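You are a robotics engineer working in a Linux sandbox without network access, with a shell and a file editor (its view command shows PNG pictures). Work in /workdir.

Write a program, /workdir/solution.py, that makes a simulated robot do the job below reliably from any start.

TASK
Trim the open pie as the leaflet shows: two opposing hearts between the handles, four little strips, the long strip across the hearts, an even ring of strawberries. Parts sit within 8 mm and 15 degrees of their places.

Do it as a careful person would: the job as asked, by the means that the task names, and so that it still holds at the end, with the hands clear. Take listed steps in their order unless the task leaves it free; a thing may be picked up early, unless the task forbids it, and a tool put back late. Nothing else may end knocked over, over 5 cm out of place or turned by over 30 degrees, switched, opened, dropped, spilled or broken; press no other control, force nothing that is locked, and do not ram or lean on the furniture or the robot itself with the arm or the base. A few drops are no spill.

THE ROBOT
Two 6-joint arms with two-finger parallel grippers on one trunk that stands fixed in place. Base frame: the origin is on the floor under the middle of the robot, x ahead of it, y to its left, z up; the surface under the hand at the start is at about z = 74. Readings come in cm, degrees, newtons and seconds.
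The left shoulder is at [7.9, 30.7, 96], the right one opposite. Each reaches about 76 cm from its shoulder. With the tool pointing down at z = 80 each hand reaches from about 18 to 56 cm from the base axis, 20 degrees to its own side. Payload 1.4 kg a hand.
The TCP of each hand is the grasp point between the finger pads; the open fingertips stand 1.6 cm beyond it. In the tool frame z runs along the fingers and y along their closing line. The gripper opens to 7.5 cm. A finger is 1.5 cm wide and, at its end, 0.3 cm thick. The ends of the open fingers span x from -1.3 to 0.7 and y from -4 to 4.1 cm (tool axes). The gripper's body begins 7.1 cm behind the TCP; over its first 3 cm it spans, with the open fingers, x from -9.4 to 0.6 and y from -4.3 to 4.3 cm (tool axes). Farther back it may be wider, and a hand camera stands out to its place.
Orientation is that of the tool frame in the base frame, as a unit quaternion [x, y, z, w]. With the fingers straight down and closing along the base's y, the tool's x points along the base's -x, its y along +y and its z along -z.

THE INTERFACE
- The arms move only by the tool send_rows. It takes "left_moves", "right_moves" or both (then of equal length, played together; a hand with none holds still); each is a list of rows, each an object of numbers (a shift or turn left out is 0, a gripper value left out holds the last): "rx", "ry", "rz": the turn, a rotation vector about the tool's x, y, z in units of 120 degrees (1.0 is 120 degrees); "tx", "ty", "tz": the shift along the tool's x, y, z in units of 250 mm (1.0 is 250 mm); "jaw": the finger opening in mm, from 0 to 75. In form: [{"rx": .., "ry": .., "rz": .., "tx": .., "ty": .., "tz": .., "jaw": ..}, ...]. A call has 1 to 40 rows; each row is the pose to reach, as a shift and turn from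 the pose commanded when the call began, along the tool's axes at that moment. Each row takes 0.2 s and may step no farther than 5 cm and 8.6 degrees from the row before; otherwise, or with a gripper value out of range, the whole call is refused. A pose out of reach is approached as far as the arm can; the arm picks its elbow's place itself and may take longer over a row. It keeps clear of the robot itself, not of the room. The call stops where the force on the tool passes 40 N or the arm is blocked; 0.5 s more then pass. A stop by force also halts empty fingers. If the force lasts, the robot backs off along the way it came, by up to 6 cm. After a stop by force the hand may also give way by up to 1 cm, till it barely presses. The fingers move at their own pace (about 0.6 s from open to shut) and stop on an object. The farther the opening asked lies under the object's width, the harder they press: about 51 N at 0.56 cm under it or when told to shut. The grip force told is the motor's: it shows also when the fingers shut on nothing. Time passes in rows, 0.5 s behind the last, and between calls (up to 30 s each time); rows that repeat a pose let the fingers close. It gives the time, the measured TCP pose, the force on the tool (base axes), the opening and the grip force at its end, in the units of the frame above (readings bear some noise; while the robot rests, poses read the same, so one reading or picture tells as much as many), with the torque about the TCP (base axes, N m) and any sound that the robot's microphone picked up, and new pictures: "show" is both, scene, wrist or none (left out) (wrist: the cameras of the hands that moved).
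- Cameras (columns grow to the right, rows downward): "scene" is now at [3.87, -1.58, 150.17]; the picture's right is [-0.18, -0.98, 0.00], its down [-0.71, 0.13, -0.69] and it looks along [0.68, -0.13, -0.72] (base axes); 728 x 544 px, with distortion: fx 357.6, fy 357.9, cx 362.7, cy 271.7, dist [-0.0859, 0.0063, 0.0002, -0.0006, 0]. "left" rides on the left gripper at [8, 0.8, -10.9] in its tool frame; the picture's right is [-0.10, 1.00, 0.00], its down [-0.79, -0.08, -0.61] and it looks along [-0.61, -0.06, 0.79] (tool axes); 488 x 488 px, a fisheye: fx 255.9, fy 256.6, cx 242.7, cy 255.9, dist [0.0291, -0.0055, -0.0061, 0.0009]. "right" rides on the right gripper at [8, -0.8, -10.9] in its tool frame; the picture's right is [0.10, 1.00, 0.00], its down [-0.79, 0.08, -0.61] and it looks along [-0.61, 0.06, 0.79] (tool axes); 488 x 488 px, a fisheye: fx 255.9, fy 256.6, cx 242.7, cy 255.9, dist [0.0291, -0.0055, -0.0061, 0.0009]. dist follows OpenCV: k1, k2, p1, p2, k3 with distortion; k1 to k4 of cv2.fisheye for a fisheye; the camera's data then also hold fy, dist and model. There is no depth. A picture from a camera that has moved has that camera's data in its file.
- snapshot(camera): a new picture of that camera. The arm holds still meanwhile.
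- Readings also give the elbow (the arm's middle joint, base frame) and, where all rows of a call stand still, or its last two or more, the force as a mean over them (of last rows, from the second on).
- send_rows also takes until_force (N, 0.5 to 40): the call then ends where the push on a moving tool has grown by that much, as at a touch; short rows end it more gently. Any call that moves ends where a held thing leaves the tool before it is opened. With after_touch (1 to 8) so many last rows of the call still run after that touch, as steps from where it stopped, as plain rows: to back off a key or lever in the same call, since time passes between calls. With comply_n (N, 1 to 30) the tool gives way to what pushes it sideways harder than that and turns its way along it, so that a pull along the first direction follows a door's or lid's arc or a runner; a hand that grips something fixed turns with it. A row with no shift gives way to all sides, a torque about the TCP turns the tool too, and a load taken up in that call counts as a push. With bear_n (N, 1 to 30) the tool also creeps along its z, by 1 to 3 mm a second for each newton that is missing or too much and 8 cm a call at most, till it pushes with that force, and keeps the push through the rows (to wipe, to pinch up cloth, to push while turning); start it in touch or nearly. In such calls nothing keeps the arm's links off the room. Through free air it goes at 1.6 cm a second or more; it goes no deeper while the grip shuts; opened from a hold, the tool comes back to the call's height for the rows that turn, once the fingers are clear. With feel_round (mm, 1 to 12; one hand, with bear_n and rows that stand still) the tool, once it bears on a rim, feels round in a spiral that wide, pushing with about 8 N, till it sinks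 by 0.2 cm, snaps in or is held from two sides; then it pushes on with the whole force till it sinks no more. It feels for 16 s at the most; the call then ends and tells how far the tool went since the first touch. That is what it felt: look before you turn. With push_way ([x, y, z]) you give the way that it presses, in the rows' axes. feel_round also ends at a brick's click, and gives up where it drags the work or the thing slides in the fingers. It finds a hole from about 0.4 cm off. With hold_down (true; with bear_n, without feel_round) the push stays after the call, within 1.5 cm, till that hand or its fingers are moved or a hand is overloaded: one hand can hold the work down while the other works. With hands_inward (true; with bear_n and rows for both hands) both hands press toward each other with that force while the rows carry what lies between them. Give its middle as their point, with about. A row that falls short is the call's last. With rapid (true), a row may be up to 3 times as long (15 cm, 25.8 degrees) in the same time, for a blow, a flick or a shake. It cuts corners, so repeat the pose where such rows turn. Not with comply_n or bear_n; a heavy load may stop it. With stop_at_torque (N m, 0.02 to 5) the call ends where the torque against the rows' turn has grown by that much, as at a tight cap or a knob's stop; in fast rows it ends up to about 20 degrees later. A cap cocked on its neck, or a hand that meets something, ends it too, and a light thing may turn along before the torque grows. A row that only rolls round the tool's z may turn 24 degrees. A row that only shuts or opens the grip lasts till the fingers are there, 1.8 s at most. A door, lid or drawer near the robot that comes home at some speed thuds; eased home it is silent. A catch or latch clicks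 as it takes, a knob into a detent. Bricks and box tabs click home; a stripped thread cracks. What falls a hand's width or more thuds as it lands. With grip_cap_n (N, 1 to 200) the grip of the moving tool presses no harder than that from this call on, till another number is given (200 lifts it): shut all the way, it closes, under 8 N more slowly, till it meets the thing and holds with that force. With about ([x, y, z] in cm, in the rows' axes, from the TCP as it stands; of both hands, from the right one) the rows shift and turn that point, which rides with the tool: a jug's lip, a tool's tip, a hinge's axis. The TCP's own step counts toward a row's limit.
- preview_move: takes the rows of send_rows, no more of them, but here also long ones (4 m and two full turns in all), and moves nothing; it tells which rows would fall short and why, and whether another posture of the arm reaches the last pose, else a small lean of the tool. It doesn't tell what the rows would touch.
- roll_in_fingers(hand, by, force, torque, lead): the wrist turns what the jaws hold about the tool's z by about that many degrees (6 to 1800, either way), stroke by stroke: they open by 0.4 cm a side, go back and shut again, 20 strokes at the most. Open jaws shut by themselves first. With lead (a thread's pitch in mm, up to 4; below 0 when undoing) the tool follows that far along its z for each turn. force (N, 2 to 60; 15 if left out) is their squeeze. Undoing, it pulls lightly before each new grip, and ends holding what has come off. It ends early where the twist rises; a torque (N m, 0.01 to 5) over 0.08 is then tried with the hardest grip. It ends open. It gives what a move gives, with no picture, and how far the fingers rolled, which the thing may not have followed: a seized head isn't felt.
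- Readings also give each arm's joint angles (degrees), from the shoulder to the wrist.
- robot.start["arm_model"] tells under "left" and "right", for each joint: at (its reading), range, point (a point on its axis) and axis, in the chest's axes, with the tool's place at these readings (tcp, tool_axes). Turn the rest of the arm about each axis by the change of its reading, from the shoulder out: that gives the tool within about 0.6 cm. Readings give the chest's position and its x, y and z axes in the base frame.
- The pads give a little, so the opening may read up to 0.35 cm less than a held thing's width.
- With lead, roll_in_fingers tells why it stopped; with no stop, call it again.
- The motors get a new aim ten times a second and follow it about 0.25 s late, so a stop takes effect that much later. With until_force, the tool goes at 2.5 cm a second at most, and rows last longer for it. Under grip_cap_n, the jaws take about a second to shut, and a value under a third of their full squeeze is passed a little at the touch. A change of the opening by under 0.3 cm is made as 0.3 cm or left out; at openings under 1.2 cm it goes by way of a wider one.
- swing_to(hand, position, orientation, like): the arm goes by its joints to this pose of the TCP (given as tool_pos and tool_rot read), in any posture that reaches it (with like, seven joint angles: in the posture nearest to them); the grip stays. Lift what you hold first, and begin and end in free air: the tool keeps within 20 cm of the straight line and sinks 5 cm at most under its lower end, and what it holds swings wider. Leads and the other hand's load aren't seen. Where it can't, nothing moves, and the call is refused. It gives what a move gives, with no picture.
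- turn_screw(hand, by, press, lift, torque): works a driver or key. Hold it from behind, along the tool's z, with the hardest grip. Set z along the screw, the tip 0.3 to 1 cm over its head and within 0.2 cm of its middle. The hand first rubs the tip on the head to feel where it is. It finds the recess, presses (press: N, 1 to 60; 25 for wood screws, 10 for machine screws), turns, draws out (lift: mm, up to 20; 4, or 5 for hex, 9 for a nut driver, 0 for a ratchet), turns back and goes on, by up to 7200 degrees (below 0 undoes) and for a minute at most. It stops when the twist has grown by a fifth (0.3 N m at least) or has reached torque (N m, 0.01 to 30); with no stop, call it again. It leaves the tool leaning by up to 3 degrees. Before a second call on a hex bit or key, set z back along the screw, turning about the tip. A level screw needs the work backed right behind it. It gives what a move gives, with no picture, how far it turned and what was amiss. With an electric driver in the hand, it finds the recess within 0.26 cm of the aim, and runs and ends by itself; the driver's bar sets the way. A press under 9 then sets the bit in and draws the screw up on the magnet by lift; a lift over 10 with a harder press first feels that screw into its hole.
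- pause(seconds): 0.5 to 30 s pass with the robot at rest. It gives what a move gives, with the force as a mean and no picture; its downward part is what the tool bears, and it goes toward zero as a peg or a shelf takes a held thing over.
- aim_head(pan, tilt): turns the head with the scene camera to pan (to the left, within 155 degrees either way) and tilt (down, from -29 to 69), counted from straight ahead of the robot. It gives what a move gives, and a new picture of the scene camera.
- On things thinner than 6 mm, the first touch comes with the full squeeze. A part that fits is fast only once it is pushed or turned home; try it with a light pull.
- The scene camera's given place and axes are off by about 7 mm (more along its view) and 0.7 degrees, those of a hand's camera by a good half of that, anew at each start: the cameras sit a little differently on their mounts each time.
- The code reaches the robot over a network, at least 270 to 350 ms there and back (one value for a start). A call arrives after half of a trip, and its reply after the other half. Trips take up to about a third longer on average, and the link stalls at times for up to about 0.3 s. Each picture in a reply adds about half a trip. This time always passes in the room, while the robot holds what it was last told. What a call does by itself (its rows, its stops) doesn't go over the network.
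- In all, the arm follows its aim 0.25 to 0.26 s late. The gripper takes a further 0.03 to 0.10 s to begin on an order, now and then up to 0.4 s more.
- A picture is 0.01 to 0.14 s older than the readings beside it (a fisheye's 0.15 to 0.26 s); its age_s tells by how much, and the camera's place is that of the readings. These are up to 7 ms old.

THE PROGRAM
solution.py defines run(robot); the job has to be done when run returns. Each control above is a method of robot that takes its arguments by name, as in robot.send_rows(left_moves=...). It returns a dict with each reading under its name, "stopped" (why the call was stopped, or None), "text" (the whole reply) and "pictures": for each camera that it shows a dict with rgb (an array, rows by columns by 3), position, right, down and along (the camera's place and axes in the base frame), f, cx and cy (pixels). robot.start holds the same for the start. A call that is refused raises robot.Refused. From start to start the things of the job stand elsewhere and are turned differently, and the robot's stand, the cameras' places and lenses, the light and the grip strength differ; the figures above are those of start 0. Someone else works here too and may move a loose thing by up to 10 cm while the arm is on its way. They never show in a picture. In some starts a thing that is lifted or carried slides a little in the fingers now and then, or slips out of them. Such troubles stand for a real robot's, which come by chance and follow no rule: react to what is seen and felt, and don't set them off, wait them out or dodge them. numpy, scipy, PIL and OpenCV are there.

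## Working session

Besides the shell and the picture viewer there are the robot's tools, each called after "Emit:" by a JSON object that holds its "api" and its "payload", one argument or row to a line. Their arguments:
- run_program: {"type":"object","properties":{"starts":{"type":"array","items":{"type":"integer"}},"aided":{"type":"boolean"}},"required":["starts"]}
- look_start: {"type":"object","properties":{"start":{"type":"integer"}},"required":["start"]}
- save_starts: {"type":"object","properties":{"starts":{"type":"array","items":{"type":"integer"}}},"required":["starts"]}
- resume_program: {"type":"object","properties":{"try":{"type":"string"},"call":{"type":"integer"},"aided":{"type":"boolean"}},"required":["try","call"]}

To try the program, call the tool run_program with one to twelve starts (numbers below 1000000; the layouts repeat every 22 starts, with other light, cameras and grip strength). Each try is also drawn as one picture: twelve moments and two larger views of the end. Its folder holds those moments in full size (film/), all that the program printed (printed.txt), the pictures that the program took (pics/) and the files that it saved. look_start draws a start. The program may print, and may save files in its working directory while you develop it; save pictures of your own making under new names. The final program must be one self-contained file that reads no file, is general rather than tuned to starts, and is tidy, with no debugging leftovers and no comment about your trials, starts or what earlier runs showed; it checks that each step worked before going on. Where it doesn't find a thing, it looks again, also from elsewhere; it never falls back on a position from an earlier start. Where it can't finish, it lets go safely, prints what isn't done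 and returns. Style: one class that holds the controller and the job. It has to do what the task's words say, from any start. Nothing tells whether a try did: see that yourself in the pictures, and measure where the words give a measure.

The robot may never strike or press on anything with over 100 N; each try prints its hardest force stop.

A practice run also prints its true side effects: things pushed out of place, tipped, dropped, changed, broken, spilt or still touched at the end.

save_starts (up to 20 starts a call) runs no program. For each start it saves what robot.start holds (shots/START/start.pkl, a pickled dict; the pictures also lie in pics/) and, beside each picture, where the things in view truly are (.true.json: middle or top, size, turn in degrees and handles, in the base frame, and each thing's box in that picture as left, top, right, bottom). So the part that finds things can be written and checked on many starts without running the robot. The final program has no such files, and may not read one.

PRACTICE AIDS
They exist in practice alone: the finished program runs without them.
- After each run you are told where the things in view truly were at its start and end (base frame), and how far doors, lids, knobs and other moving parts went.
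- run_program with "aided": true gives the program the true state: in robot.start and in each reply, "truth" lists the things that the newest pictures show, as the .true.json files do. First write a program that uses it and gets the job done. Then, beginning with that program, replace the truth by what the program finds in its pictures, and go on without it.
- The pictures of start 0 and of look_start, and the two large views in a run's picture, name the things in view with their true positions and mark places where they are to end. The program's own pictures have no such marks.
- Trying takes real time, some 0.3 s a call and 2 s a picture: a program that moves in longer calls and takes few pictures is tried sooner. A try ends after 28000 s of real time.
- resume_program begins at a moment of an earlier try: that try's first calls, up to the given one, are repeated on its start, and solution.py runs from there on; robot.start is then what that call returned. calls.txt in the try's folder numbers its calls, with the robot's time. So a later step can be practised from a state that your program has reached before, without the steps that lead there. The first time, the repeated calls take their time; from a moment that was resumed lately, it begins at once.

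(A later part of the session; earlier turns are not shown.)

```bash
cd /workdir; grep -vE "look|settled|^ *[0-9]+ +[0-9.]+    [a-z_]+[0-9]* " runs/015_start3/log.txt | sed 's/array//g' | cut -c1-230 | head -90
```

```text
 19  77.7 SLIDE -18.0 [61.54 -6.37 74.01] 88.32222503886126
 22  91.0      jaw 0.0 0.06 0.0
 25 102.9      jaw 0.0 0.06 0.1
 31 116.3       loaded (([66.46,  7.91, 78.22]), ([-0.5, -0.8,  0.6,  0.7, -0.4, -0.3]), ([0., 0., 0.])) (([ 65.68, -21.1 ,  77.96]), ([ 0.4, -1. ,  0.9,  0.2,  0. ,  0.1]), ([0., 0., 0.]))
 32 118.4       loaded (([66.33,  7.86, 78.12]), ([-0.6, -0.4,  0.7,  3.3,  0.1, -0.2]), ([-1.5,  0. , -0.5])) (([ 65.59, -21.06,  77.93]), ([ 0.5, -0.5,  0.7,  3. , -0.8,  0.2]), ([-1.5,  0. , -0.2]))
 33 120.5       loaded (([66.29,  7.85, 78.09]), ([-0.8, -0.1,  0.7,  4.5,  1.1,  0. ]), ([-3. ,  0.1, -1. ])) (([ 65.51, -21.03,  77.93]), ([ 0.6, -0.1,  0.9,  4.5, -1. ,  0.1]), ([-3. ,  0.1, -0.5]))
 34 122.3       loaded (([66.19,  7.84, 78.14]), ([-1. ,  0.4,  1.7,  5.9,  1.1, -0.4]), ([-4.5,  0.1, -1.5])) (([ 65.45, -21.07,  77.85]), ([ 0.8,  0.1,  1.3,  6. , -1.1,  0. ]), ([-4.5,  0.1, -0.7]))
 35 124.2       loaded (([66.12,  7.86, 78.12]), ([-1.2,  0.9,  1.8,  7.5,  2.2, -0.4]), ([-5.9,  0.2, -1.9])) (([ 65.29, -21.07,  77.78]), ([ 0.9,  0.5,  1.3,  7.5, -1.5, -0. ]), ([-6. ,  0.2, -1. ]))
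 36 126.3       loaded (([65.8 ,  7.82, 78.04]), ([-1.3,  1.3,  2.3,  8.2,  2.3, -0.5]), ([-7.2,  0.2, -2.4])) (([ 65.08, -21.01,  77.83]), ([ 1. ,  0.8,  1.8,  8.4, -1.6,  0.1]), ([-7.3,  0.2, -1.2]))
 37 128.3       loaded (([65.4 ,  7.89, 78.05]), ([-1.3,  1.9,  1.9,  9.1,  2.3, -0.4]), ([-8.1,  0.2, -2.7])) (([ 64.6 , -21.  ,  77.87]), ([ 1. ,  1.4,  1.6,  9.1, -1.7,  0.3]), ([-8.4,  0.2, -1.4]))
 38 130.4       loaded (([65.05,  7.87, 78.09]), ([-1.5,  1.6,  2.5,  9. ,  2.9, -0.5]), ([-8.4,  0.2, -2.8])) (([ 64.12, -21.07,  77.82]), ([ 1.2,  1.1,  2.4,  8.6, -1.7,  0.3]), ([-8.8,  0.2, -1.4]))
 39 132.2       loaded (([64.54,  7.88, 78.12]), ([-1.6,  2.4,  2.4, 10.3,  2.9, -0.6]), ([-9.5,  0.3, -3.1])) (([ 63.49, -21.1 ,  77.9 ]), ([ 1.2,  1.8,  2. ,  9.3, -1.9,  0.1]), ([-9.5,  0.3, -1.5]))
 40 134.3       loaded (([63.94,  7.89, 78.11]), ([-1.6,  2.3,  2.7,  9.9,  2.5, -0.7]), ([-9.7,  0.3, -3.2])) (([ 63.06, -21.1 ,  77.98]), ([ 1.2,  1.3,  2.9,  7.8, -2. ,  0.1]), ([-9.1,  0.3, -1.5]))
 41 136.9 STOPPED stopped in row 6 (left hand): the arm was blocked (hand on something outside); the commanded pose is now the measured one
Trouble: stopped in row 6 (left hand): the arm was blocked (hand on something outside); the commanded pose is now the measured one
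 45 145.8 SLIDE -16.0 [58.93 -6.28 74.02] 88.41318734823022
 48 152.9      jaw 0.0 0.0 17.0
 51 159.6      jaw 0.0 0.0 16.6
 59 177.0       loaded (([63.82,  7.96, 78.02]), ([-0.4, -1.1,  0.7,  0.2, -0.2, -0.1]), ([0., 0., 0.])) (([ 63.04, -20.96,  77.67]), ([ 0.3, -1.2,  0.7,  0.2,  0.2,  0.1]), ([0., 0., 0.]))
 60 179.1       loaded (([63.77,  7.96, 78.03]), ([-0.7, -1. ,  0.9,  2.6,  0.8, -0.3]), ([-1.3,  0. , -0.3])) (([ 62.96, -20.94,  77.85]), ([ 0.5, -0.9,  1. ,  2.1, -0.6,  0.4]), ([-1.3,  0. , -0.1]))
 61 181.1       loaded (([63.66,  7.92, 77.93]), ([-0.8,  1.5,  0.3,  4.1,  1. , -0.3]), ([-2.8,  0.1, -0.6])) (([ 62.82, -20.97,  77.72]), ([ 0.6,  1.3, -0. ,  3.5, -0.7,  0.4]), ([-2.8,  0.1, -0.2]))
 62 183.0       loaded (([63.59,  7.92, 77.97]), ([-1. ,  0. ,  1. ,  5.8,  1.8, -0.5]), ([-4.3,  0.1, -0.9])) (([ 62.77, -21.  ,  77.78]), ([ 0.7, -0.2,  1.2,  4.8, -0.8,  0.3]), ([-4. ,  0.1, -0.2]))
 63 185.1       loaded (([63.49,  7.97, 77.99]), ([-1.2,  0.3,  1.2,  6.6,  1.9, -0.2]), ([-5.8,  0.1, -1.3])) (([ 62.59, -20.9 ,  77.83]), ([ 0.8,  0.4,  0.8,  6.5, -1.4,  0.3]), ([-5.4,  0.1, -0.3]))
 64 186.9       loaded (([63.17,  7.95, 78.03]), ([-1.4,  1.1,  1.5,  8. ,  2.5, -0. ]), ([-7.3,  0.2, -1.6])) (([ 62.48, -20.95,  77.79]), ([ 0.9,  1.8,  1.2,  6.2, -1.6,  0.4]), ([-6.4,  0.2, -0.4]))
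 65 188.8       loaded (([62.71,  7.98, 77.93]), ([-1.3,  1.2,  1.8,  8.3,  2.6, -0.6]), ([-8.1,  0.2, -1.8])) (([ 62.04, -20.99,  77.82]), ([ 1. ,  0.7,  1.6,  7.1, -1.8,  0.5]), ([-7.4,  0.2, -0.4]))
 66 190.7       loaded (([62.23,  8.04, 77.94]), ([-1.4,  1.1,  2.3,  7.5,  2.9, -0.5]), ([-8.4,  0.2, -1.8])) (([ 61.58, -20.96,  77.82]), ([ 1.1,  0.5,  2.2,  7.1, -1.8,  0.5]), ([-7.9,  0.2, -0.4]))
 67 192.8       loaded (([61.66,  7.95, 78.07]), ([-1.4,  1.4,  2.2,  7.7,  2.5, -0.6]), ([-8.6,  0.2, -1.9])) (([ 60.83, -21.07,  77.86]), ([ 1.1,  1. ,  2. ,  7.3, -1.5,  0.5]), ([-8.5,  0.2, -0.5]))
 68 194.9       loaded (([60.75,  8.02, 78.12]), ([-1.5,  1.5,  2.1,  8.1,  2.6, -0.6]), ([-8.7,  0.2, -1.9])) (([ 60.08, -21.  ,  77.97]), ([ 1.2,  0.7,  2.7,  6.9, -2.2,  0.6]), ([-8.3,  0.2, -0.5]))
 69 197.0       loaded (([59.7 ,  8.12, 78.21]), ([-1.6,  1.6,  2.4,  7.9,  2.6, -0.8]), ([-8.9,  0.2, -1.9])) (([ 58.91, -21.01,  78.05]), ([ 1.3,  1.1,  2.4,  7.6, -2.1,  0.6]), ([-8.9,  0.2, -0.5]))
 70 199.3       loaded (([58.12,  8.1 , 78.21]), ([-1.5,  1.7,  2.2,  8.8,  3.2, -1. ]), ([-9.2,  0.2, -2. ])) (([ 57.32, -20.97,  78.12]), ([ 1.2,  1.3,  2.4,  7.8, -1.8,  0.7]), ([-9. ,  0.2, -0.5]))
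 71 201.8       loaded (([55.98,  8.22, 78.24]), ([-1.7,  1.5,  3. ,  8.5,  3.2, -0.9]), ([-9.6,  0.2, -2.1])) (([ 55.1 , -20.95,  78.13]), ([ 1.2,  1.2,  2.9,  7.7, -2.2,  0.8]), ([-9.3,  0.2, -0.5]))
 72 204.4       loaded (([52.83,  8.37, 78.19]), ([-1.8,  2.1,  2.6,  8.7,  3.4, -0.9]), ([-10.3,   0.3,  -2.2])) (([ 52.12, -20.9 ,  78.15]), ([ 1.3,  1.5,  3. ,  7.5, -2.5,  1. ]), ([-9.7,  0.2, -0.5]))
 73 207.1       loaded (([49.88,  8.42, 78.2 ]), ([-1.7,  1.8,  2.6,  8.6,  3.7, -1.1]), ([-9.8,  0.2, -2.1])) (([ 49.36, -20.87,  78.24]), ([ 1.3,  1.4,  3.1,  7.8, -2.5,  0.8]), ([-9.4,  0.2, -0.5]))
 74 209.8       loaded (([47.61,  8.57, 78.26]), ([-1.8,  1.7,  2.5,  9. ,  4.4, -1.1]), ([-9.8,  0.2, -2.1])) (([ 46.86, -20.81,  78.3 ]), ([ 1.4,  1.7,  3.3,  8.2, -3.4,  0.8]), ([-10.1,   0.3,  -0.6]))
 79 221.2 SLID [43.86 -5.97 74.04] 88.58946544331249 False 
 79 221.2 PICK heart0 left cost 0.9 at [56.22 26.3  75.2 ]  to [43.93 -3.07 78.7 ] tilt 18/18 w 4.23 jaw 5.6 q [-2. 60. 49. 64. 13. 53.]
 84 238.8      jaw 0.0 3.81 3.7
 89 252.9      jaw 5.63 5.6 0.0
 90 255.6 PUT heart0 seen [43.25 -2.36 78.67] yaw -91  off [-0.68  0.71 -0.03] miss 1 1.16 1 true [42.7, -1.3, 78.7] yaw -90.0 tilt 0
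 90 255.6 PICK heart0 right cost 0.1 at [43.25 -2.36 78.67]  to [44.05 -3.19 78.7 ] tilt 6/6 w 4.23 jaw 5.6 q [ 36.  54.  52.  66.  -5. -10.]
Trouble: a heart is not where it was
 94 273.5 PICK heart1 left cost 2.3 at [59.32 34.05 75.2 ]  to [44.05 -3.19 78.7 ] tilt 21/22 w 5.0 jaw 6.4 q [ 6. 63. 44. 58. 10. 30.]
100 296.4      jaw 0.0 4.26 5.0
101 298.0      jaw 6.4 6.35 0.0
Trouble: the fingers did not get a heart properly
102 300.7 PICK heart1 left cost 3.3 at [59.47 34.05 75.21]  to [44.04 -3.19 78.7 ] tilt 21/22 w 5.0 jaw 6.4 q [ 6. 64. 42. 60. 11. 34.]
107 312.7      jaw 0.0 4.29 4.4
108 314.4      jaw 6.4 6.37 0.1
Trouble: the fingers did not get a heart properly
109 317.1 PICK heart1 left cost 4.3 at [59.55 34.57 75.2 ]  to [44.01 -3.27 78.7 ] tilt 21/22 w 5.0 jaw 6.4 q [ 7. 64. 42. 58. 10. 29.]
113 327.8      jaw 0.0 4.3 3.7
114 329.5      jaw 6.4 6.4 0.0
Trouble: the fingers did not get a heart properly
115 332.1 PICK heart1 left cost 5.2 at [59.33 34.77 75.2 ]  to [44.02 -3.28 78.7 ] tilt 30/30 w 4.23 jaw 5.6 q [12. 70. 31. 74. 27. 73.]
122 351.2      jaw 0.0 3.79 9.5
127 365.7      jaw 5.63 5.58 0.1
128 368.4 PUT heart1 UNSEEN [44.05 -3.28 78.7 ] yaw -91  off [0.03 0.01 0.  ] miss 1 0.04 0 true [42.7, -1.3, 78.7] yaw -90.0 tilt 0
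128 368.4 PICK heart0 right cost 2.6 at [43.19 -2.38 78.77]  to [43.88 -9.1  78.7 ] tilt 2/2 w 4.23 jaw 5.6 q [ 44.  52.  57.  70.  -2. -88.]
135 395.9      jaw 0.0 3.81 20.6
141 415.8      jaw 5.63 5.62 0.0
142 418.5 PUT heart0 LOST [43.93 -9.1  78.7 ] yaw 89  off [0.05 0.   0.  ] miss 0 0.09 0 true [43.6, -8.0, 79.5] yaw 91.0 tilt 0
142 418.5 SEARCH heart
164 498.6 SEARCH heart
188 586.6 SEARCH heart
212 674.8 SEARCH heart
236 762.5 SEARCH heart
260 850.1 SEARCH heart
Not done: heart, heart, little strip, little strip, little strip, little strip, long strip, berry, berry, berry, berry, berry, berry, berry, berry, berry, berry
real 777 s, cpu 36 s
```

```bash
cd /workdir && grep -vE "look|settled|^ *[0-9]+ +[0-9.]+    [a-z_]+[0-9]* " runs/015_start0/log.txt | sed 's/array//g' | cut -c1-230 | head -60
```

```text
 18  75.5 PICK berry14 right cost 0.3 at [ 36.5  -20.71  75.71]  to [ 38.  -40.5  75.7] tilt 2/2 w 2.7 jaw 4.1 q [16. 35. 99. 46. -0.  2.]
 22  90.9      jaw 0.0 2.52 6.0
 27 103.9      jaw 4.1 4.11 0.1
 28 106.7 PUT berry14 seen [ 37.96 -40.54  75.7 ] yaw -15  off [-0.04 -0.04  0.  ]  true [37.2, -40.9, 75.7] yaw -117.0 tilt 0
 28 106.7 SLIDE -21.0 [ 62.27 -14.96  74.01] 89.30446280281353
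 31 120.9      jaw 0.0 0.1 0.0
 33 128.3      jaw 0.0 0.0 24.9
 40 143.4       loaded (([66.93, -0.68, 78.31]), ([-0.6, -0.9,  0.5,  0.8,  0. , -0.2]), ([0., 0., 0.])) (([ 66.52, -29.62,  77.74]), ([-0.2, -1.3,  1.3, -0.3, -0.5,  0.2]), ([0., 0., 0.]))
 41 145.5       loaded (([66.7 , -0.78, 78.37]), ([-0.9, -0. ,  0.3,  3.8,  1. , -0.5]), ([-1.5,  0. , -0.8])) (([ 66.42, -29.63,  77.8 ]), ([-0.2, -0.3, -0.3,  3. , -0.5, -0.3]), ([-1.3,  0. , -0.2]))
 42 147.6       loaded (([66.64, -0.85, 78.29]), ([-1.1,  0.1,  0.5,  4.7,  1.2, -0.4]), ([-2.9,  0. , -1.5])) (([ 66.3 , -29.58,  77.81]), ([ 0.4, -0.2,  0.1,  4.3, -0.5, -0.1]), ([-2.8,  0. , -0.4]))
 43 149.6       loaded (([66.5 , -0.8 , 78.27]), ([-1.5,  1.1,  0.8,  7.2,  2.3, -0.4]), ([-4.4,  0.1, -2.3])) (([ 66.19, -29.56,  77.79]), ([ 0.4,  0. ,  1.4,  5.6, -0.5,  0.3]), ([-4.2,  0.1, -0.7]))
 44 151.6       loaded (([66.46, -0.81, 78.3 ]), ([-1.8,  1.2,  1.4,  7.7,  2.5, -0.6]), ([-5.8,  0.1, -3. ])) (([ 66.04, -29.56,  77.78]), ([ 0.4,  0.5,  1.3,  7.3, -0.5,  0.3]), ([-5.5,  0.1, -0.9]))
 45 153.6       loaded (([66.23, -0.86, 78.24]), ([-2. ,  2. ,  2.3,  9.3,  3.7, -0.8]), ([-7.3,  0.1, -3.7])) (([ 65.79, -29.59,  77.9 ]), ([ 0.4,  0.8,  1.3,  7.4, -0.6,  0.3]), ([-6.9,  0.1, -1.1]))
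 46 156.0 STOPPED stopped in row 5 (left hand): the arm was blocked (hand on something outside); the commanded pose is now the measured one
Trouble: stopped in row 5 (left hand): the arm was blocked (hand on something outside); the commanded pose is now the measured one
 51 167.7 SLIDE -20.0 [ 61.78 -14.95  74.02] 89.3505344118658
 54 174.7      jaw 0.0 0.0 12.2
 57 181.4      jaw 0.0 0.0 9.2
 64 197.0       loaded (([66.25, -0.87, 78.4 ]), ([-0.4, -1. ,  0.7,  0.1,  0.1, -0.4]), ([0., 0., 0.])) (([ 65.99, -29.49,  77.87]), ([ 0.2, -1. ,  0.2,  0.2,  0.4,  0.4]), ([0., 0., 0.]))
 65 199.1       loaded (([65.94, -0.81, 78.55]), ([-0.8, -0.5,  0.5,  2.8,  1. , -0.6]), ([-1. ,  0. , -0.5])) (([ 65.89, -29.49,  78.05]), ([ 0.2, -1. ,  0.8,  2.3,  0.3,  0.1]), ([-1. ,  0. , -0.2]))
 66 201.1       loaded (([65.9 , -0.81, 78.4 ]), ([-1. ,  2.3,  0.2,  3.6,  1.7, -0.7]), ([-2.5,  0. , -1.3])) (([ 65.9 , -29.41,  78.02]), ([ 0.1,  1.5,  0.1,  4.1, -0.5, -0.2]), ([-2.5,  0. , -0.4]))
 67 203.1       loaded (([65.82, -0.91, 78.41]), ([-1.1,  2.7,  0.6,  4.4,  2.2, -0.9]), ([-3.6,  0. , -1.8])) (([ 65.8 , -29.47,  77.9 ]), ([-0.2,  1.6,  0.8,  5.1, -0.2,  0.1]), ([-4. ,  0. , -0.7]))
 68 204.9       loaded (([65.74, -0.87, 78.24]), ([-1.2,  2.8,  1.6,  5.5,  2.5, -1. ]), ([-4.4,  0.1, -2.3])) (([ 65.73, -29.51,  77.95]), ([-0.2,  0.3,  1.2,  7.1,  0.5, -0.5]), ([-5.5,  0.1, -0.9]))
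 69 207.1       loaded (([65.78, -0.9 , 78.31]), ([-1.6,  2.8,  1.7,  6.1,  2.9, -0.9]), ([-5.2,  0.1, -2.7])) (([ 65.56, -29.54,  77.92]), ([-0.1,  0.6,  1.4,  7.9,  0.4, -0.5]), ([-7. ,  0.1, -1.1]))
 70 208.8       loaded (([65.53, -0.9 , 78.38]), ([-1.8,  1.7,  1.8,  8.1,  3.3, -0.9]), ([-6.4,  0.1, -3.3])) (([ 65.15, -29.55,  77.88]), ([-0.1,  1.1,  1.9,  8.9,  0.3, -0.5]), ([-8.3,  0.1, -1.3]))
 75 220.7 SLID [ 61.51 -14.99  74.02] 88.71325053772988 False 
 75 220.7 SLIDE -20.0 [ 61.51 -14.99  74.02] 88.71325053772988
 77 226.4      jaw 0.0 0.0 9.7
 79 231.8      jaw 0.0 0.0 0.2
 87 249.0       loaded (([66.1 , -1.01, 78.28]), ([-0.4, -1.4,  1.5, -0.7, -0.1, -0.2]), ([0., 0., 0.])) (([ 65.59, -29.47,  77.99]), ([ 0.3, -1. ,  0.5, -0. , -0.4,  0.3]), ([0., 0., 0.]))
 88 251.1       loaded (([65.89, -0.94, 78.44]), ([-0.7, -0.9,  1.1,  1.7,  0.5, -0.3]), ([-0.9,  0. , -0.5])) (([ 65.5 , -29.58,  77.98]), ([-0.3, -0.9,  0.7,  2.4, -0.4,  0.1]), ([-1.2,  0. , -0.1]))
 89 253.1       loaded (([65.83, -0.93, 78.31]), ([-0.9,  2. ,  0.5,  3. ,  1.8, -0.4]), ([-2.4,  0.1, -1.3])) (([ 65.47, -29.62,  77.89]), ([-0.2,  1.1,  0.9,  3.5, -0.2, -0.2]), ([-2.7,  0.1, -0.3]))
 90 255.1       loaded (([65.76, -0.9 , 78.25]), ([-1.1,  0.4,  1.1,  4.7,  2.2, -0.8]), ([-3.4,  0.1, -1.8])) (([ 65.4 , -29.6 ,  77.98]), ([ 0.4, -0.1,  1.1,  5.6,  0.2,  0.3]), ([-4.2,  0.1, -0.5]))
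 91 257.0       loaded (([65.69, -1.02, 78.34]), ([-1.3,  0.8,  1.2,  5.9,  2.4, -0.9]), ([-4.3,  0.1, -2.2])) (([ 65.24, -29.57,  77.89]), ([ 0.4,  0.4,  0.9,  7.4, -0.5,  0.3]), ([-5.7,  0.1, -0.6]))
 92 258.8       loaded (([65.51, -0.97, 78.26]), ([-1.5,  1.2,  1.1,  7.2,  2.7, -0.9]), ([-5.2,  0.1, -2.7])) (([ 64.95, -29.57,  77.93]), ([ 0.4,  0.6,  1.6,  7.8, -0.5,  0.3]), ([-7. ,  0.2, -0.8]))
 93 260.7       loaded (([65.36, -0.99, 78.32]), ([-1.7,  1.3,  1.6,  8.2,  2.3, -0.8]), ([-6. ,  0.1, -3.1])) (([ 64.57, -29.59,  77.96]), ([ 0.4,  1. ,  1.5,  8.9, -0.6,  0.3]), ([-7.9,  0.2, -0.9]))
 98 272.1 SLID [ 61.1  -14.98  74.03] 87.91439948922435 False 
 98 272.1 SLIDE -20.0 [ 61.1  -14.98  74.03] 87.91439948922435
100 278.0      jaw 0.0 0.0 0.0
102 283.6      jaw 0.0 0.0 9.6
108 297.1       loaded (([65.95, -0.97, 78.32]), ([-0.4, -1.2,  0.6,  0.2, -0.3, -0.3]), ([0., 0., 0.])) (([ 64.93, -29.61,  77.98]), ([ 0.3, -1.2,  0.8, -0.4,  0.4, -0.1]), ([0., 0., 0.]))
109 299.2       loaded (([65.66, -0.92, 78.57]), ([-0.7, -0.8,  0.8,  2.2,  0.5, -0.5]), ([-1. ,  0. , -0.5])) (([ 64.79, -29.64,  78.08]), ([ 0.2, -0.8,  0.4,  2.6,  0.1,  0.2]), ([-1.1,  0. , -0.1]))
110 301.2       loaded (([65.51, -1.04, 78.41]), ([-0.7,  2.1, -0.2,  3.7,  1.6, -0.4]), ([-2.5,  0.1, -1.1])) (([ 64.74, -29.61,  77.97]), ([ 0.2,  1.5,  0.2,  3.9, -0.6,  0.2]), ([-2.6,  0.1, -0.3]))
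111 303.0       loaded (([65.51, -1.05, 78.49]), ([-0.8,  2.3,  0.4,  4.3,  1.9, -0.4]), ([-3.4,  0.1, -1.5])) (([ 64.72, -29.61,  78.03]), ([ 0.2,  1.7,  1.1,  5.4, -0.7,  0.2]), ([-4.1,  0.1, -0.4]))
112 305.1       loaded (([65.42, -1.02, 78.32]), ([-0.8,  2.5,  0.8,  5. ,  2.2, -0.4]), ([-4.4,  0.2, -2. ])) (([ 64.6 , -29.61,  77.88]), ([ 0.2,  2.2,  1. ,  7.1, -0.8,  0.2]), ([-5.6,  0.2, -0.6]))
113 307.0       loaded (([65.34, -0.99, 78.44]), ([-0.9,  1.3,  0.7,  7.3,  2.1, -0.3]), ([-5.2,  0.2, -2.3])) (([ 64.42, -29.58,  78.  ]), ([ 0.1,  0.7,  1.2,  8.5, -0.7,  0.1]), ([-7. ,  0.3, -0.8]))
114 309.0       loaded (([65.3 , -1.04, 78.4 ]), ([-1.7,  3.2,  1. ,  7.7,  2.3, -0.4]), ([-6.1,  0.2, -2.8])) (([ 64.1 , -29.61,  77.92]), ([ 0.2,  1.3,  1.2,  9.7, -0.8, -0.2]), ([-8.2,  0.3, -0.9]))
119 320.3 SLID [ 60.8  -14.98  74.04] 87.02106423201573 False 
119 320.3 SLIDE -19.0 [ 60.8  -14.98  74.04] 87.02106423201573
121 326.2      jaw 0.0 0.0 9.6
123 331.8      jaw 0.0 0.0 9.5
130 347.1       loaded (([65.83, -1.01, 78.42]), ([-0.3, -1. ,  0.3,  0.5, -0.2, -0.4]), ([0., 0., 0.])) (([ 64.38, -29.59,  78.01]), ([ 0.3, -1. ,  0.4, -0.1, -0.5,  0.3]), ([0., 0., 0.]))
131 349.2       loaded (([65.41, -0.82, 78.7 ]), ([-0.7, -0.3,  0. ,  2.5,  0.2, -0.6]), ([-0.9,  0. , -0.5])) (([ 64.22, -29.58,  78.13]), ([ 0.2, -0.9,  0.5,  2.3, -0.5,  0.2]), ([-1. ,  0.1, -0.1]))
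132 351.2       loaded (([65.34, -0.83, 78.52]), ([-0.9,  2.5, -0.3,  3.4,  1.4, -0.5]), ([-2.4,  0.1, -1.3])) (([ 64.17, -29.58,  78.02]), ([ 0.3,  1.8, -0.3,  4.4, -0.5,  0.2]), ([-2.5,  0.1, -0.3]))
133 353.3       loaded (([65.31, -0.93, 78.58]), ([-1. ,  2.5,  0.7,  3.3,  1.5, -0.5]), ([-3.2,  0.2, -1.6])) (([ 64.14, -29.6 ,  78.05]), ([ 0.2,  1.9,  1. ,  5.5, -0.5,  0.1]), ([-4. ,  0.2, -0.4]))
134 355.3       loaded (([65.36, -0.83, 78.53]), ([-1.1,  2.9,  1.2,  4.7,  1.9, -0.5]), ([-4. ,  0.2, -2. ])) (([ 64.05, -29.61,  77.99]), ([ 0.2,  2. ,  1.2,  7. , -0.6, -0.3]), ([-5.5,  0.3, -0.6]))
135 357.2       loaded (([65.27, -0.91, 78.46]), ([-1.3,  3.1,  1.2,  6. ,  2.8, -0.6]), ([-5. ,  0.3, -2.6])) (([ 63.91, -29.6 ,  78.04]), ([ 0.1,  0.7,  1.2,  8.7, -0.7,  0.1]), ([-7. ,  0.4, -0.8]))
136 359.0       loaded (([65.14, -0.89, 78.47]), ([-1.6,  1.5,  1.6,  8. ,  3.1, -0.8]), ([-6. ,  0.3, -3.1])) (([ 63.49, -29.62,  77.96]), ([ 0.2,  1.1,  1.6,  9.2, -0.6, -0.1]), ([-8.4,  0.4, -0.9]))
141 370.3 SLID [ 60.53 -14.97  74.05] 86.4714679301981 False 
141 370.3 SLIDE -19.0 [ 60.53 -14.97  74.05] 86.4714679301981
```

```bash
cd /workdir; ls; wc -l src/*.py dev/*.py; cat src/p1_head.py
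```

```text
dev
pics
runs
shots
solution.py
src
start0
tmp
   362 src/p1_head.py
   410 src/p2_see.py
   191 src/p3_move.py
    99 src/p4_plan.py
   294 src/p5_job.py
    22 dev/a1.py
    18 dev/a10.py
    16 dev/a2.py
    26 dev/a3.py
     7 dev/a4.py
     9 dev/a5.py
    10 dev/a6.py
    18 dev/a7.py
    29 dev/a8.py
    17 dev/a9.py
    14 dev/b1.py
    36 dev/b2.py
    28 dev/b3.py
    34 dev/b4.py
    27 dev/base.py
     7 dev/build.py
   141 dev/devlog.py
    14 dev/e1.py
    16 dev/exp1.py
    63 dev/fit.py
    15 dev/fr.py
    68 dev/lib.py
    49 dev/off.py
     9 dev/plot.py
     8 dev/show.py
    14 dev/t1.py
    11 dev/t2.py
    25 dev/t3.py
    14 dev/t4.py
  2121 total
"""Trim the pie: two hearts, four little strips, the long strip, then a ring of strawberries.

The arms' readings are some degrees off, so one Kalman filter holds the errors of both arms and
of all cameras together with the poses of the things. It is fed with the things' outlines in every
picture. Lengths are in cm, angles in degrees, poses are 4 x 4 matrices in the base frame.
"""
import cv2
import numpy as np
from scipy import ndimage
from scipy.spatial.transform import Rotation

X, Y, Z = 0, 1, 2
HANDS = ("left", "right")
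SIDE = {"left": 1, "right": -1}

# Heights in the room.
TABLE, BOARD, FILLING, CRUST, HANDLE, CLUTTER = 74.0, 74.8, 78.3, 79.3, 78.05, 90.0
PASTRY_THICKNESS = 0.8
LYING_TILT, RIGHTING_LEAN = 106.0, 20.0

# The arm. Joints: swivel, shoulder, elbow, wrist pitch, wrist yaw, roll.
ARM_BASE, SHOULDER, UPPER_ARM, FOREARM, WRIST = (6.0, 30.0, 96.02), 2.02, 26.39, 25.2, 7.42
WRIST_TO_TCP, ELBOW_KINK, STRAIGHTEST = np.array([4.39, 0.0, 16.6]), 13.72, 7.0
JOINT_LOW = np.array([-140.0, -85.0, 1.0, -71.0, -85.0, -115.0])
JOINT_HIGH = np.array([140.0, 115.0, 155.0, 99.0, 85.0, 115.0])
JOINT_COMFORT = np.array([10.0, 10.0, 45.0, 12.0, 20.0, 15.0])
FRICTION_LAG, BACKLASH = np.array([0.27, 0.8, 0.4, 0.27, 0.35, 0.32]), 0.18
STIFFNESS = np.array([1.35, 1.35, 1.35, 0.25, 0.17, 0.12])  # N m per degree
PARKED = np.array([62.0, 0.0, 88.0, 90.0, 0.0, 0.0])
ROW_KEYS, ROW_UNITS = ("tx", "ty", "tz", "rx", "ry", "rz"), np.array([25.0] * 3 + [120.0] * 3)
HEAD_AIMS = ((-10.0, 55.0), (-35.0, 50.0), (15.0, 55.0))
GRIP_FORCE, HOVER, HOOK_GAP, RELAY_COST = 3.5, 5.0, 1.0, 3.0

# An arm's part of the filter's state, and how far each entry may be off at first.
OFFSET, LOCAL, STAND, MOUNT, SLACK = slice(0, 6), slice(6, 12), slice(12, 18), slice(18, 24), 24
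LOCAL_SPREAD = np.array([0.1, 0.12, 0.12, 0.2, 0.25, 0.15])
ARM_SPREAD = np.r_[[2.2] * 6, LOCAL_SPREAD, 1, 1, 1, 0.7, 1, 0.3, [0.35] * 3, [0.45] * 3, 0.08]
HEAD_SPREAD = np.array([0.7, 0.7, 1.2, 0.7, 0.7, 0.7])
SEATED, SLID = (0.15, 0.06, 0.12, 1.0, 2.0, 1.5), (0.6, 0.1, 0.6, 4.0, 15.0, 4.0)

# The map of the table.
CELL, MAP_CORNER, MAP_SHAPE = 0.25, np.array([0.0, -105.0]), (440, 720)
MARGINS = (0.25, 0.75, 1.5)


def shift(by):
    by = np.asarray(by, float)
    pose = np.tile(np.eye(4), by.shape[:-1] + (1, 1))
    pose[..., :3, 3] = by
    return pose


def turn(axis, angle):
    angle = np.radians(angle)
    pose = np.tile(np.eye(4), np.shape(angle) + (1, 1))
    a, b = (axis + 1) % 3, (axis + 2) % 3
    pose[..., a, a] = pose[..., b, b] = np.cos(angle)
    pose[..., b, a], pose[..., a, b] = np.sin(angle), -np.sin(angle)
    return pose


def rigid(six):
    """The pose for a shift and a rotation vector."""
    six = np.asarray(six, float)
    pose = shift(six[..., :3])
    pose[..., :3, :3] = Rotation.from_rotvec(six[..., 3:], degrees=True).as_matrix()
    return pose


def unrigid(pose):
    vector = Rotation.from_matrix(pose[..., :3, :3]).as_rotvec(degrees=True)
    return np.concatenate([pose[..., :3, 3], vector], -1)


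def inverse(pose):
    return np.linalg.inv(pose)


def apply(pose, points):
    return points @ np.swapaxes(pose[..., :3, :3], -1, -2) + pose[..., None, :3, 3]


def length(vectors):
    return np.linalg.norm(vectors, axis=-1)


def unit(vectors):
    return vectors / (length(vectors)[..., None] + 1e-12)


def bearing(vectors):
    return np.degrees(np.arctan2(vectors[..., Y], vectors[..., X]))


def wrap(angle, period=360.0):
    return (angle + period / 2) % period - period / 2


def combinations(*values):
    return [grid.ravel() for grid in np.meshgrid(*values, indexing="ij")]


def disc(radius):
    return cv2.getStructuringElement(cv2.MORPH_ELLIPSE, (2 * int(round(radius)) + 1,) * 2)


def fill_hull(image, pixels, value, rim=0):
    hull = cv2.convexHull(np.clip(np.round(pixels), -9999, 9999).astype(np.int32))
    cv2.fillConvexPoly(image, hull, value)
    if rim:
        cv2.polylines(image, [hull], True, value, 2 * rim)


def cells(points):
    """The map's (row, column) for points of the room."""
    index = np.round((np.asarray(points)[..., :2] - MAP_CORNER) / CELL).astype(int)
    return np.clip(index[..., 0], 0, MAP_SHAPE[0] - 1), np.clip(index[..., 1], 0, MAP_SHAPE[1] - 1)


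def draw(image, points, value):
    fill_hull(image, (points[:, 1::-1] - MAP_CORNER[::-1]) / CELL, value)


def hand_turn(heading, tilt, roll=0.0):
    """Fingers down, then tipped forward along a heading, then rolled."""
    return turn(Z, heading) @ turn(Y, 180.0 - np.asarray(tilt)) @ turn(Z, roll)


def arm_base(hand):
    return np.array(ARM_BASE) * [1, SIDE[hand], 1]


def forward(q):
    """The tool's pose relative to the arm's base."""
    pose = turn(Z, q[..., 0]) @ shift([SHOULDER, 0, 0])
    for joint, link in ((1, UPPER_ARM), (2, FOREARM), (3, WRIST)):
        pose = pose @ turn(Y, q[..., joint]) @ shift([0, 0, link])
    return pose @ turn(X, q[..., 4]) @ turn(Z, q[..., 5]) @ shift(WRIST_TO_TCP)


def backward(pose):
    """The joints for a pose relative to the arm's base; beyond its reach the arm is at its straightest."""
    wrist = pose[..., :3, 3] - pose[..., :3, :3] @ WRIST_TO_TCP
    swivel = bearing(wrist)
    rest = turn(Z, -swivel) @ pose
    pitch = np.arctan2(rest[..., 0, 2], rest[..., 2, 2]) % (2 * np.pi)
    yaw = -np.arcsin(np.clip(rest[..., 1, 2], -1, 1))
    roll = np.arctan2(rest[..., 1, 0], rest[..., 1, 1])
    out = length(wrist[..., :2]) - SHOULDER - WRIST * np.sin(pitch)
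    up = wrist[..., Z] - WRIST * np.cos(pitch)
    cosine = (out ** 2 + up ** 2 - UPPER_ARM ** 2 - FOREARM ** 2) / (2 * UPPER_ARM * FOREARM)
    elbow = np.maximum(np.arccos(np.clip(cosine, -1, 1)), np.radians(STRAIGHTEST))
    lift = np.arctan2(out, up) - np.arctan2(FOREARM * np.sin(elbow), UPPER_ARM + FOREARM * np.cos(elbow))
    return np.degrees(np.stack([np.radians(swivel), lift, elbow, pitch - lift - elbow, yaw, roll], -1))


def prism(outline, low, high):
    return np.vstack([np.c_[outline, np.full(len(outline), z)] for z in (low, high)])


def slab(long, wide):
    return prism(np.array([[1, 1], [-1, 1], [-1, -1], [1, -1]]) * [long / 2, wide / 2], -0.4, 0.4)


def circle(radius, count=24):
    angle = np.arange(count) * 2 * np.pi / count
    return np.c_[radius * np.cos(angle), radius * np.sin(angle)]


def revolved(profile, count=24):
    return np.vstack([np.c_[circle(radius, count), np.full(count, z)] for z, radius in profile])


def heart_shape():
    angle = np.radians(np.linspace(-47, 90, 10))
    lobe = np.c_[1.2 + 1.3 * np.cos(angle), 0.8 + 1.3 * np.sin(angle)]
    return prism(np.vstack([lobe, lobe * [-1, 1], [[0, -2.1]]]), -0.4, 0.4)


def loft(sections, gap):
    """Points on the sides of a body given by its sections (z, x from, x to, y from, y to)."""
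    sections, points = np.array(sections, float), []
    for z in np.linspace(sections[0, 0], sections[-1, 0], int(np.ptp(sections[:, 0]) / gap) + 2):
        x0, x1, y0, y1 = (np.interp(z, sections[:, 0], sections[:, k]) for k in range(1, 5))
        xs, ys = (np.linspace(a, b, int((b - a) / gap) + 2) for a, b in ((x0, x1), (y0, y1)))
        points += [(x, y, z) for x in xs for y in ys if x in (x0, x1) or y in (y0, y1)]
    return np.array(points)


# Shapes about their middles (the pie: about its foot, handles along x).
SHAPES = {
    "heart": heart_shape(),
    "little strip": slab(3.6, 1.4),
    "long strip": slab(11.6, 1.1),
    "berry": revolved([(-1.7, 1.03), (-1.3, 1.28), (-0.6, 1.36), (0.65, 1.07), (1.3, 0.68), (1.7, 0.28)]),
    "pie": revolved([(0.0, 11.0), (4.2, 13.15), (4.9, 13.0), (5.3, 12.3)], 36),
}
HALF_HANDLE = np.array([[12.5, 3.55], [14.9, 2.95], [15.5, 2.6], [15.8, 1.9]])
HANDLE_SHAPE = prism(np.vstack([HALF_HANDLE, HALF_HANDLE * [1, -1]]), HANDLE - TABLE - 0.45, HANDLE - TABLE)
HANDLE_SHAPES = (HANDLE_SHAPE, HANDLE_SHAPE * [-1, 1, 1])
FILLING_EDGE = circle(11.03 + 0.125 * np.sin(24 * np.arange(96) * 2 * np.pi / 96), 96)

# The hand in the tool frame; a finger's y counts outward from its pad.
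FINGER_END = loft([(-1.4, -3.4, 0.7, 0, 1.08), (1.6, -0.4, 0.7, 0, 0.3)], 0.7)
FINGER_ROOT = loft([(-5.6, -10.5, 0.7, 0, 2.7), (-3.8, -6.0, 0.7, 0, 2.1), (-1.4, -3.4, 0.7, 0, 1.3)], 1.8)
PALM = loft([(-9.5, -10.5, 0.7, -4.6, 4.6), (-5.6, -10.5, 0.7, -4.6, 4.6)], 2.4)
MOTOR = loft([(-15.0, -7.5, -1.4, -3.1, 3.1), (-9.5, -7.5, -1.4, -3.1, 3.1)], 4.0)
CAMERA_BOX = np.array([(x, y, z) for y in (-1.2, 0.0, 1.2)
                       for x, z in ((9.2, -10.3), (10.7, -12.2), (7.3, -11.8), (8.8, -13.7))])

# The leaflet: what goes where on the pie (along the handles, across them, turn), in its order.
DESIGN = (
    [("heart", -2.9, 0.0, 0.0), ("heart", 2.9, 0.0, 180.0)]
    + [("little strip", 2.75 * u, 4.87 * v, -29.0 * u * v) for u in (-1, 1) for v in (-1, 1)]
    + [("long strip", 0.0, 0.0, 0.0)]
    + [("berry", u, v, 0.0) for u, v in circle(9.0, 10)]
)
SYMMETRY = {"heart": 360.0, "little strip": 180.0, "long strip": 180.0, "berry": 15.0, "pie": 180.0}

# Where pastry can be pinched: x, y, the hand's heading, the width between the pads, and a cost.
PINCHES = {
    "heart": [(-0.64 * side, 0.2, 43.0 * side + about, 4.23, 0.0) for side in (1, -1) for about in (0, 180)]
    + [(0.0, 0.8, heading, 5.0, 0.5) for heading in (90, 270)],
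    "little strip": [(0.0, 0.0, 0.0, 1.4, 0.0), (0.0, 0.0, 90.0, 3.6, 0.3)],
    "long strip": [(0.0, 0.0, 0.0, 1.1, 0.0)],
}
# Where a berry can be pinched: height on its axis, how far along the fingers, the width, and a cost.
BERRY_PINCHES = ((-0.6, 1.0, 2.7, 0.0), (-0.2, 1.15, 2.55, 0.6), (0.2, 1.4, 2.35, 1.5))


class Record:
    def __init__(self, **fields):
        self.__dict__.update(fields)


class Trouble(Exception):
    """A step could not be done."""


def fingers(shape, jaw):
    return [(shape + [0, jaw / 2, 0]) * [1, side, 1] for side in (1, -1)]


def hand_points(jaw):
    """Points on the fingers' ends, and on the rest of the hand."""
    return np.vstack(fingers(FINGER_END, jaw)), np.vstack([*fingers(FINGER_ROOT, jaw), PALM, MOTOR, CAMERA_BOX])


def clearance(points, heights):
    return np.min(points[..., Z] - heights[cells(points)], -1)


def raised(pose, by):
    return shift([0.0, 0.0, by]) @ pose


def alike(kind, poses):
    """All the poses in which a thing is as good as in the given ones, along a new axis."""
    lying = kind == "berry" and poses[..., Z, Z].max() < 0.8
    return poses[..., None, :, :] @ turn(Z, np.arange(0, 360, 360 if lying else SYMMETRY[kind]))


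def resting_pose(kind, spot, floor, yaw, lean=0.0):
    """The pose of a thing that touches the floor under a spot, leaning over toward its yaw."""
    height = -apply(turn(Y, lean), SHAPES[kind])[:, Z].min()
    return shift([spot[X], spot[Y], floor + height]) @ turn(Z, yaw) @ turn(Y, lean)


def holds_for(kind, lying):
    """The ways to hold a thing: the tool's pose in the thing's frame, the open and shut jaw, and a cost."""
    ways = []
    for tilt in np.arange(-38, 72, 4):
        for x, y, heading, width, cost in PINCHES.get(kind, ()):
            tool = shift([x, y, 0.0]) @ hand_turn(heading, tilt) @ shift([-0.2, 0.0, -1.3])
            ways.append((raised(tool, -0.25 - apply(tool, FINGER_END * [1, 0, 1])[:, Z].min()), width, cost))
        for height, depth, width, cost in BERRY_PINCHES[:(2 if lying else 3) * (kind == "berry")]:
            rolls = (0, -22, 22) if tilt > 52 else (0,)
            turns = [(turn(Y, -LYING_TILT * lying) @ hand_turn(heading, tilt, roll), abs(roll) / 20)
                     for roll in rolls for heading in (0, 180)[:1 + lying]]
            ways += [(shift([0.0, 0.0, height]) @ pose @ shift([-0.15, 0.0, -depth]), width, cost + more)
                     for pose, more in turns]
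    return [Record(tool=tool, width=width, jaw=width + gap, cost=cost + more)
            for tool, width, cost in ways for gap, more in ((1.4, 0.0), (0.8, 0.4))]


def project(lens, points):
    """Pixels for points in the camera's frame."""
    k = lens["dist"]
    if lens["model"] == "fisheye":
        radius = length(points[:, :2]) + 1e-9
        angle = np.minimum(np.arctan2(radius, points[:, Z]), 1.6)
        flat = points[:, :2] * (angle * np.polyval([*k[3::-1], 1], angle ** 2) / radius)[:, None]
    else:
        x, y = np.clip(points[:, :2] / np.maximum(points[:, 2:], 1e-3), -1.6, 1.6).T
        square = x * x + y * y
        gain = np.polyval([k[4], k[1], k[0], 1], square)
        flat = np.c_[x * gain + 2 * k[2] * x * y + k[3] * (square + 2 * x * x),
                     y * gain + 2 * k[3] * x * y + k[2] * (square + 2 * y * y)]
    return flat * [lens["f"], lens["fy"]] + [lens["cx"], lens["cy"]]


def rays(lens, pixels):
    """Unit rays in the camera's frame for pixels."""
    k = np.asarray(lens["dist"], float)
    flat = (np.asarray(pixels, float) - [lens["cx"], lens["cy"]]) / [lens["f"], lens["fy"]]
    if lens["model"] != "fisheye":
        return unit(np.c_[cv2.undistortPoints(flat[:, None], np.eye(3), k)[:, 0], np.ones(len(flat))])
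    angle = radius = length(flat)
    for _ in range(5):
        angle = radius / np.polyval([*k[3::-1], 1], np.minimum(angle, 1.6) ** 2)
    return np.c_[unit(flat) * np.sin(angle)[:, None], np.cos(angle)]


def sample(image, pixels, outside=0.0):
    pixels = pixels.astype(np.float32).reshape(len(pixels), -1, 2)
    return cv2.remap(image, pixels[..., 0], pixels[..., 1], cv2.INTER_LINEAR, borderValue=outside)


def outline(shape, eye, count):
    """Points along a convex shape's outline as seen from eye, and the outward normals there."""
    sight = shape - eye
    along = unit(sight.mean(0))
    across = unit(np.cross(along, [0.31, 0.83, 0.47]))
    flat = np.c_[sight @ across, sight @ np.cross(along, across)] / np.maximum(sight @ along, 1e-3)[:, None]
    ring = cv2.convexHull(flat.astype(np.float32), returnPoints=False).ravel()
    ring = np.r_[ring, ring[0]]
    run = np.r_[0, np.cumsum(length(np.diff(flat[ring], axis=0)))]
    at = (np.arange(count) + 0.5) * run[-1] / count
    points = np.stack([np.interp(at, run, shape[ring, k]) for k in range(3)], -1)
    edge = np.searchsorted(run, at)
    normals = unit(np.cross(shape[ring[edge]] - shape[ring[edge - 1]], points - eye))
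    return points, normals * np.sign(np.sum(normals * (points - shape.mean(0)), 1))[:, None]


def filling_outline(eye):
    """Where the filling ends in a picture: at the crust's foot, or behind its shoulder."""
    foot, shoulder = prism(FILLING_EDGE, 4.2, 5.0).reshape(2, -1, 3)
    normals = unit(np.cross(np.cross(foot, [0, 0, 1.0]), foot - eye))
    normals *= np.sign(np.sum(normals[:, :2] * FILLING_EDGE, 1))[:, None]
    return np.where(normals[:, 2:] < 0, shoulder, foot), normals


def handles_outline(eye):
    """The handles' outlines as far as they show beside the crust."""
    points, normals = np.concatenate([outline(handle, eye, 48) for handle in HANDLE_SHAPES], 1)
    at_crust = points + (eye - points) * ((5.0 - points[:, Z]) / (eye[Z] - points[:, Z]))[:, None]
    shown = (length(points[:, :2]) > 14.2) & (length(at_crust[:, :2]) > 13.4)
    return points[shown], normals[shown]


def find_edges(field, pixels, normals, reach):
    """How far along each normal the field steps down, and whether it does."""
    steps = np.arange(-np.ceil(reach) - 3, np.ceil(reach) + 3.1, 0.5)
    profile = sample(field, pixels[:, None] + steps[:, None] * normals[:, None])
    drop = -8 * ndimage.gaussian_filter1d(profile, 2.0, axis=1, order=1, mode="nearest")
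    before, here, after = drop[:, :-2], drop[:, 1:-1], drop[:, 2:]
    steps = steps[1:-1]
    peak = (here >= before) & (here > after) & (here > 0.35) & (abs(steps) <= reach)
    best = np.argmax(peak * np.minimum(here, 1.0) * np.exp(-(steps / reach) ** 2), 1)
    at = np.arange(len(best)), best
    fine = 0.25 * (before[at] - after[at]) / np.minimum(before[at] - 2 * here[at] + after[at], -1e-6)
    return steps[best] + np.clip(fine, -0.3, 0.3), peak[at]
```

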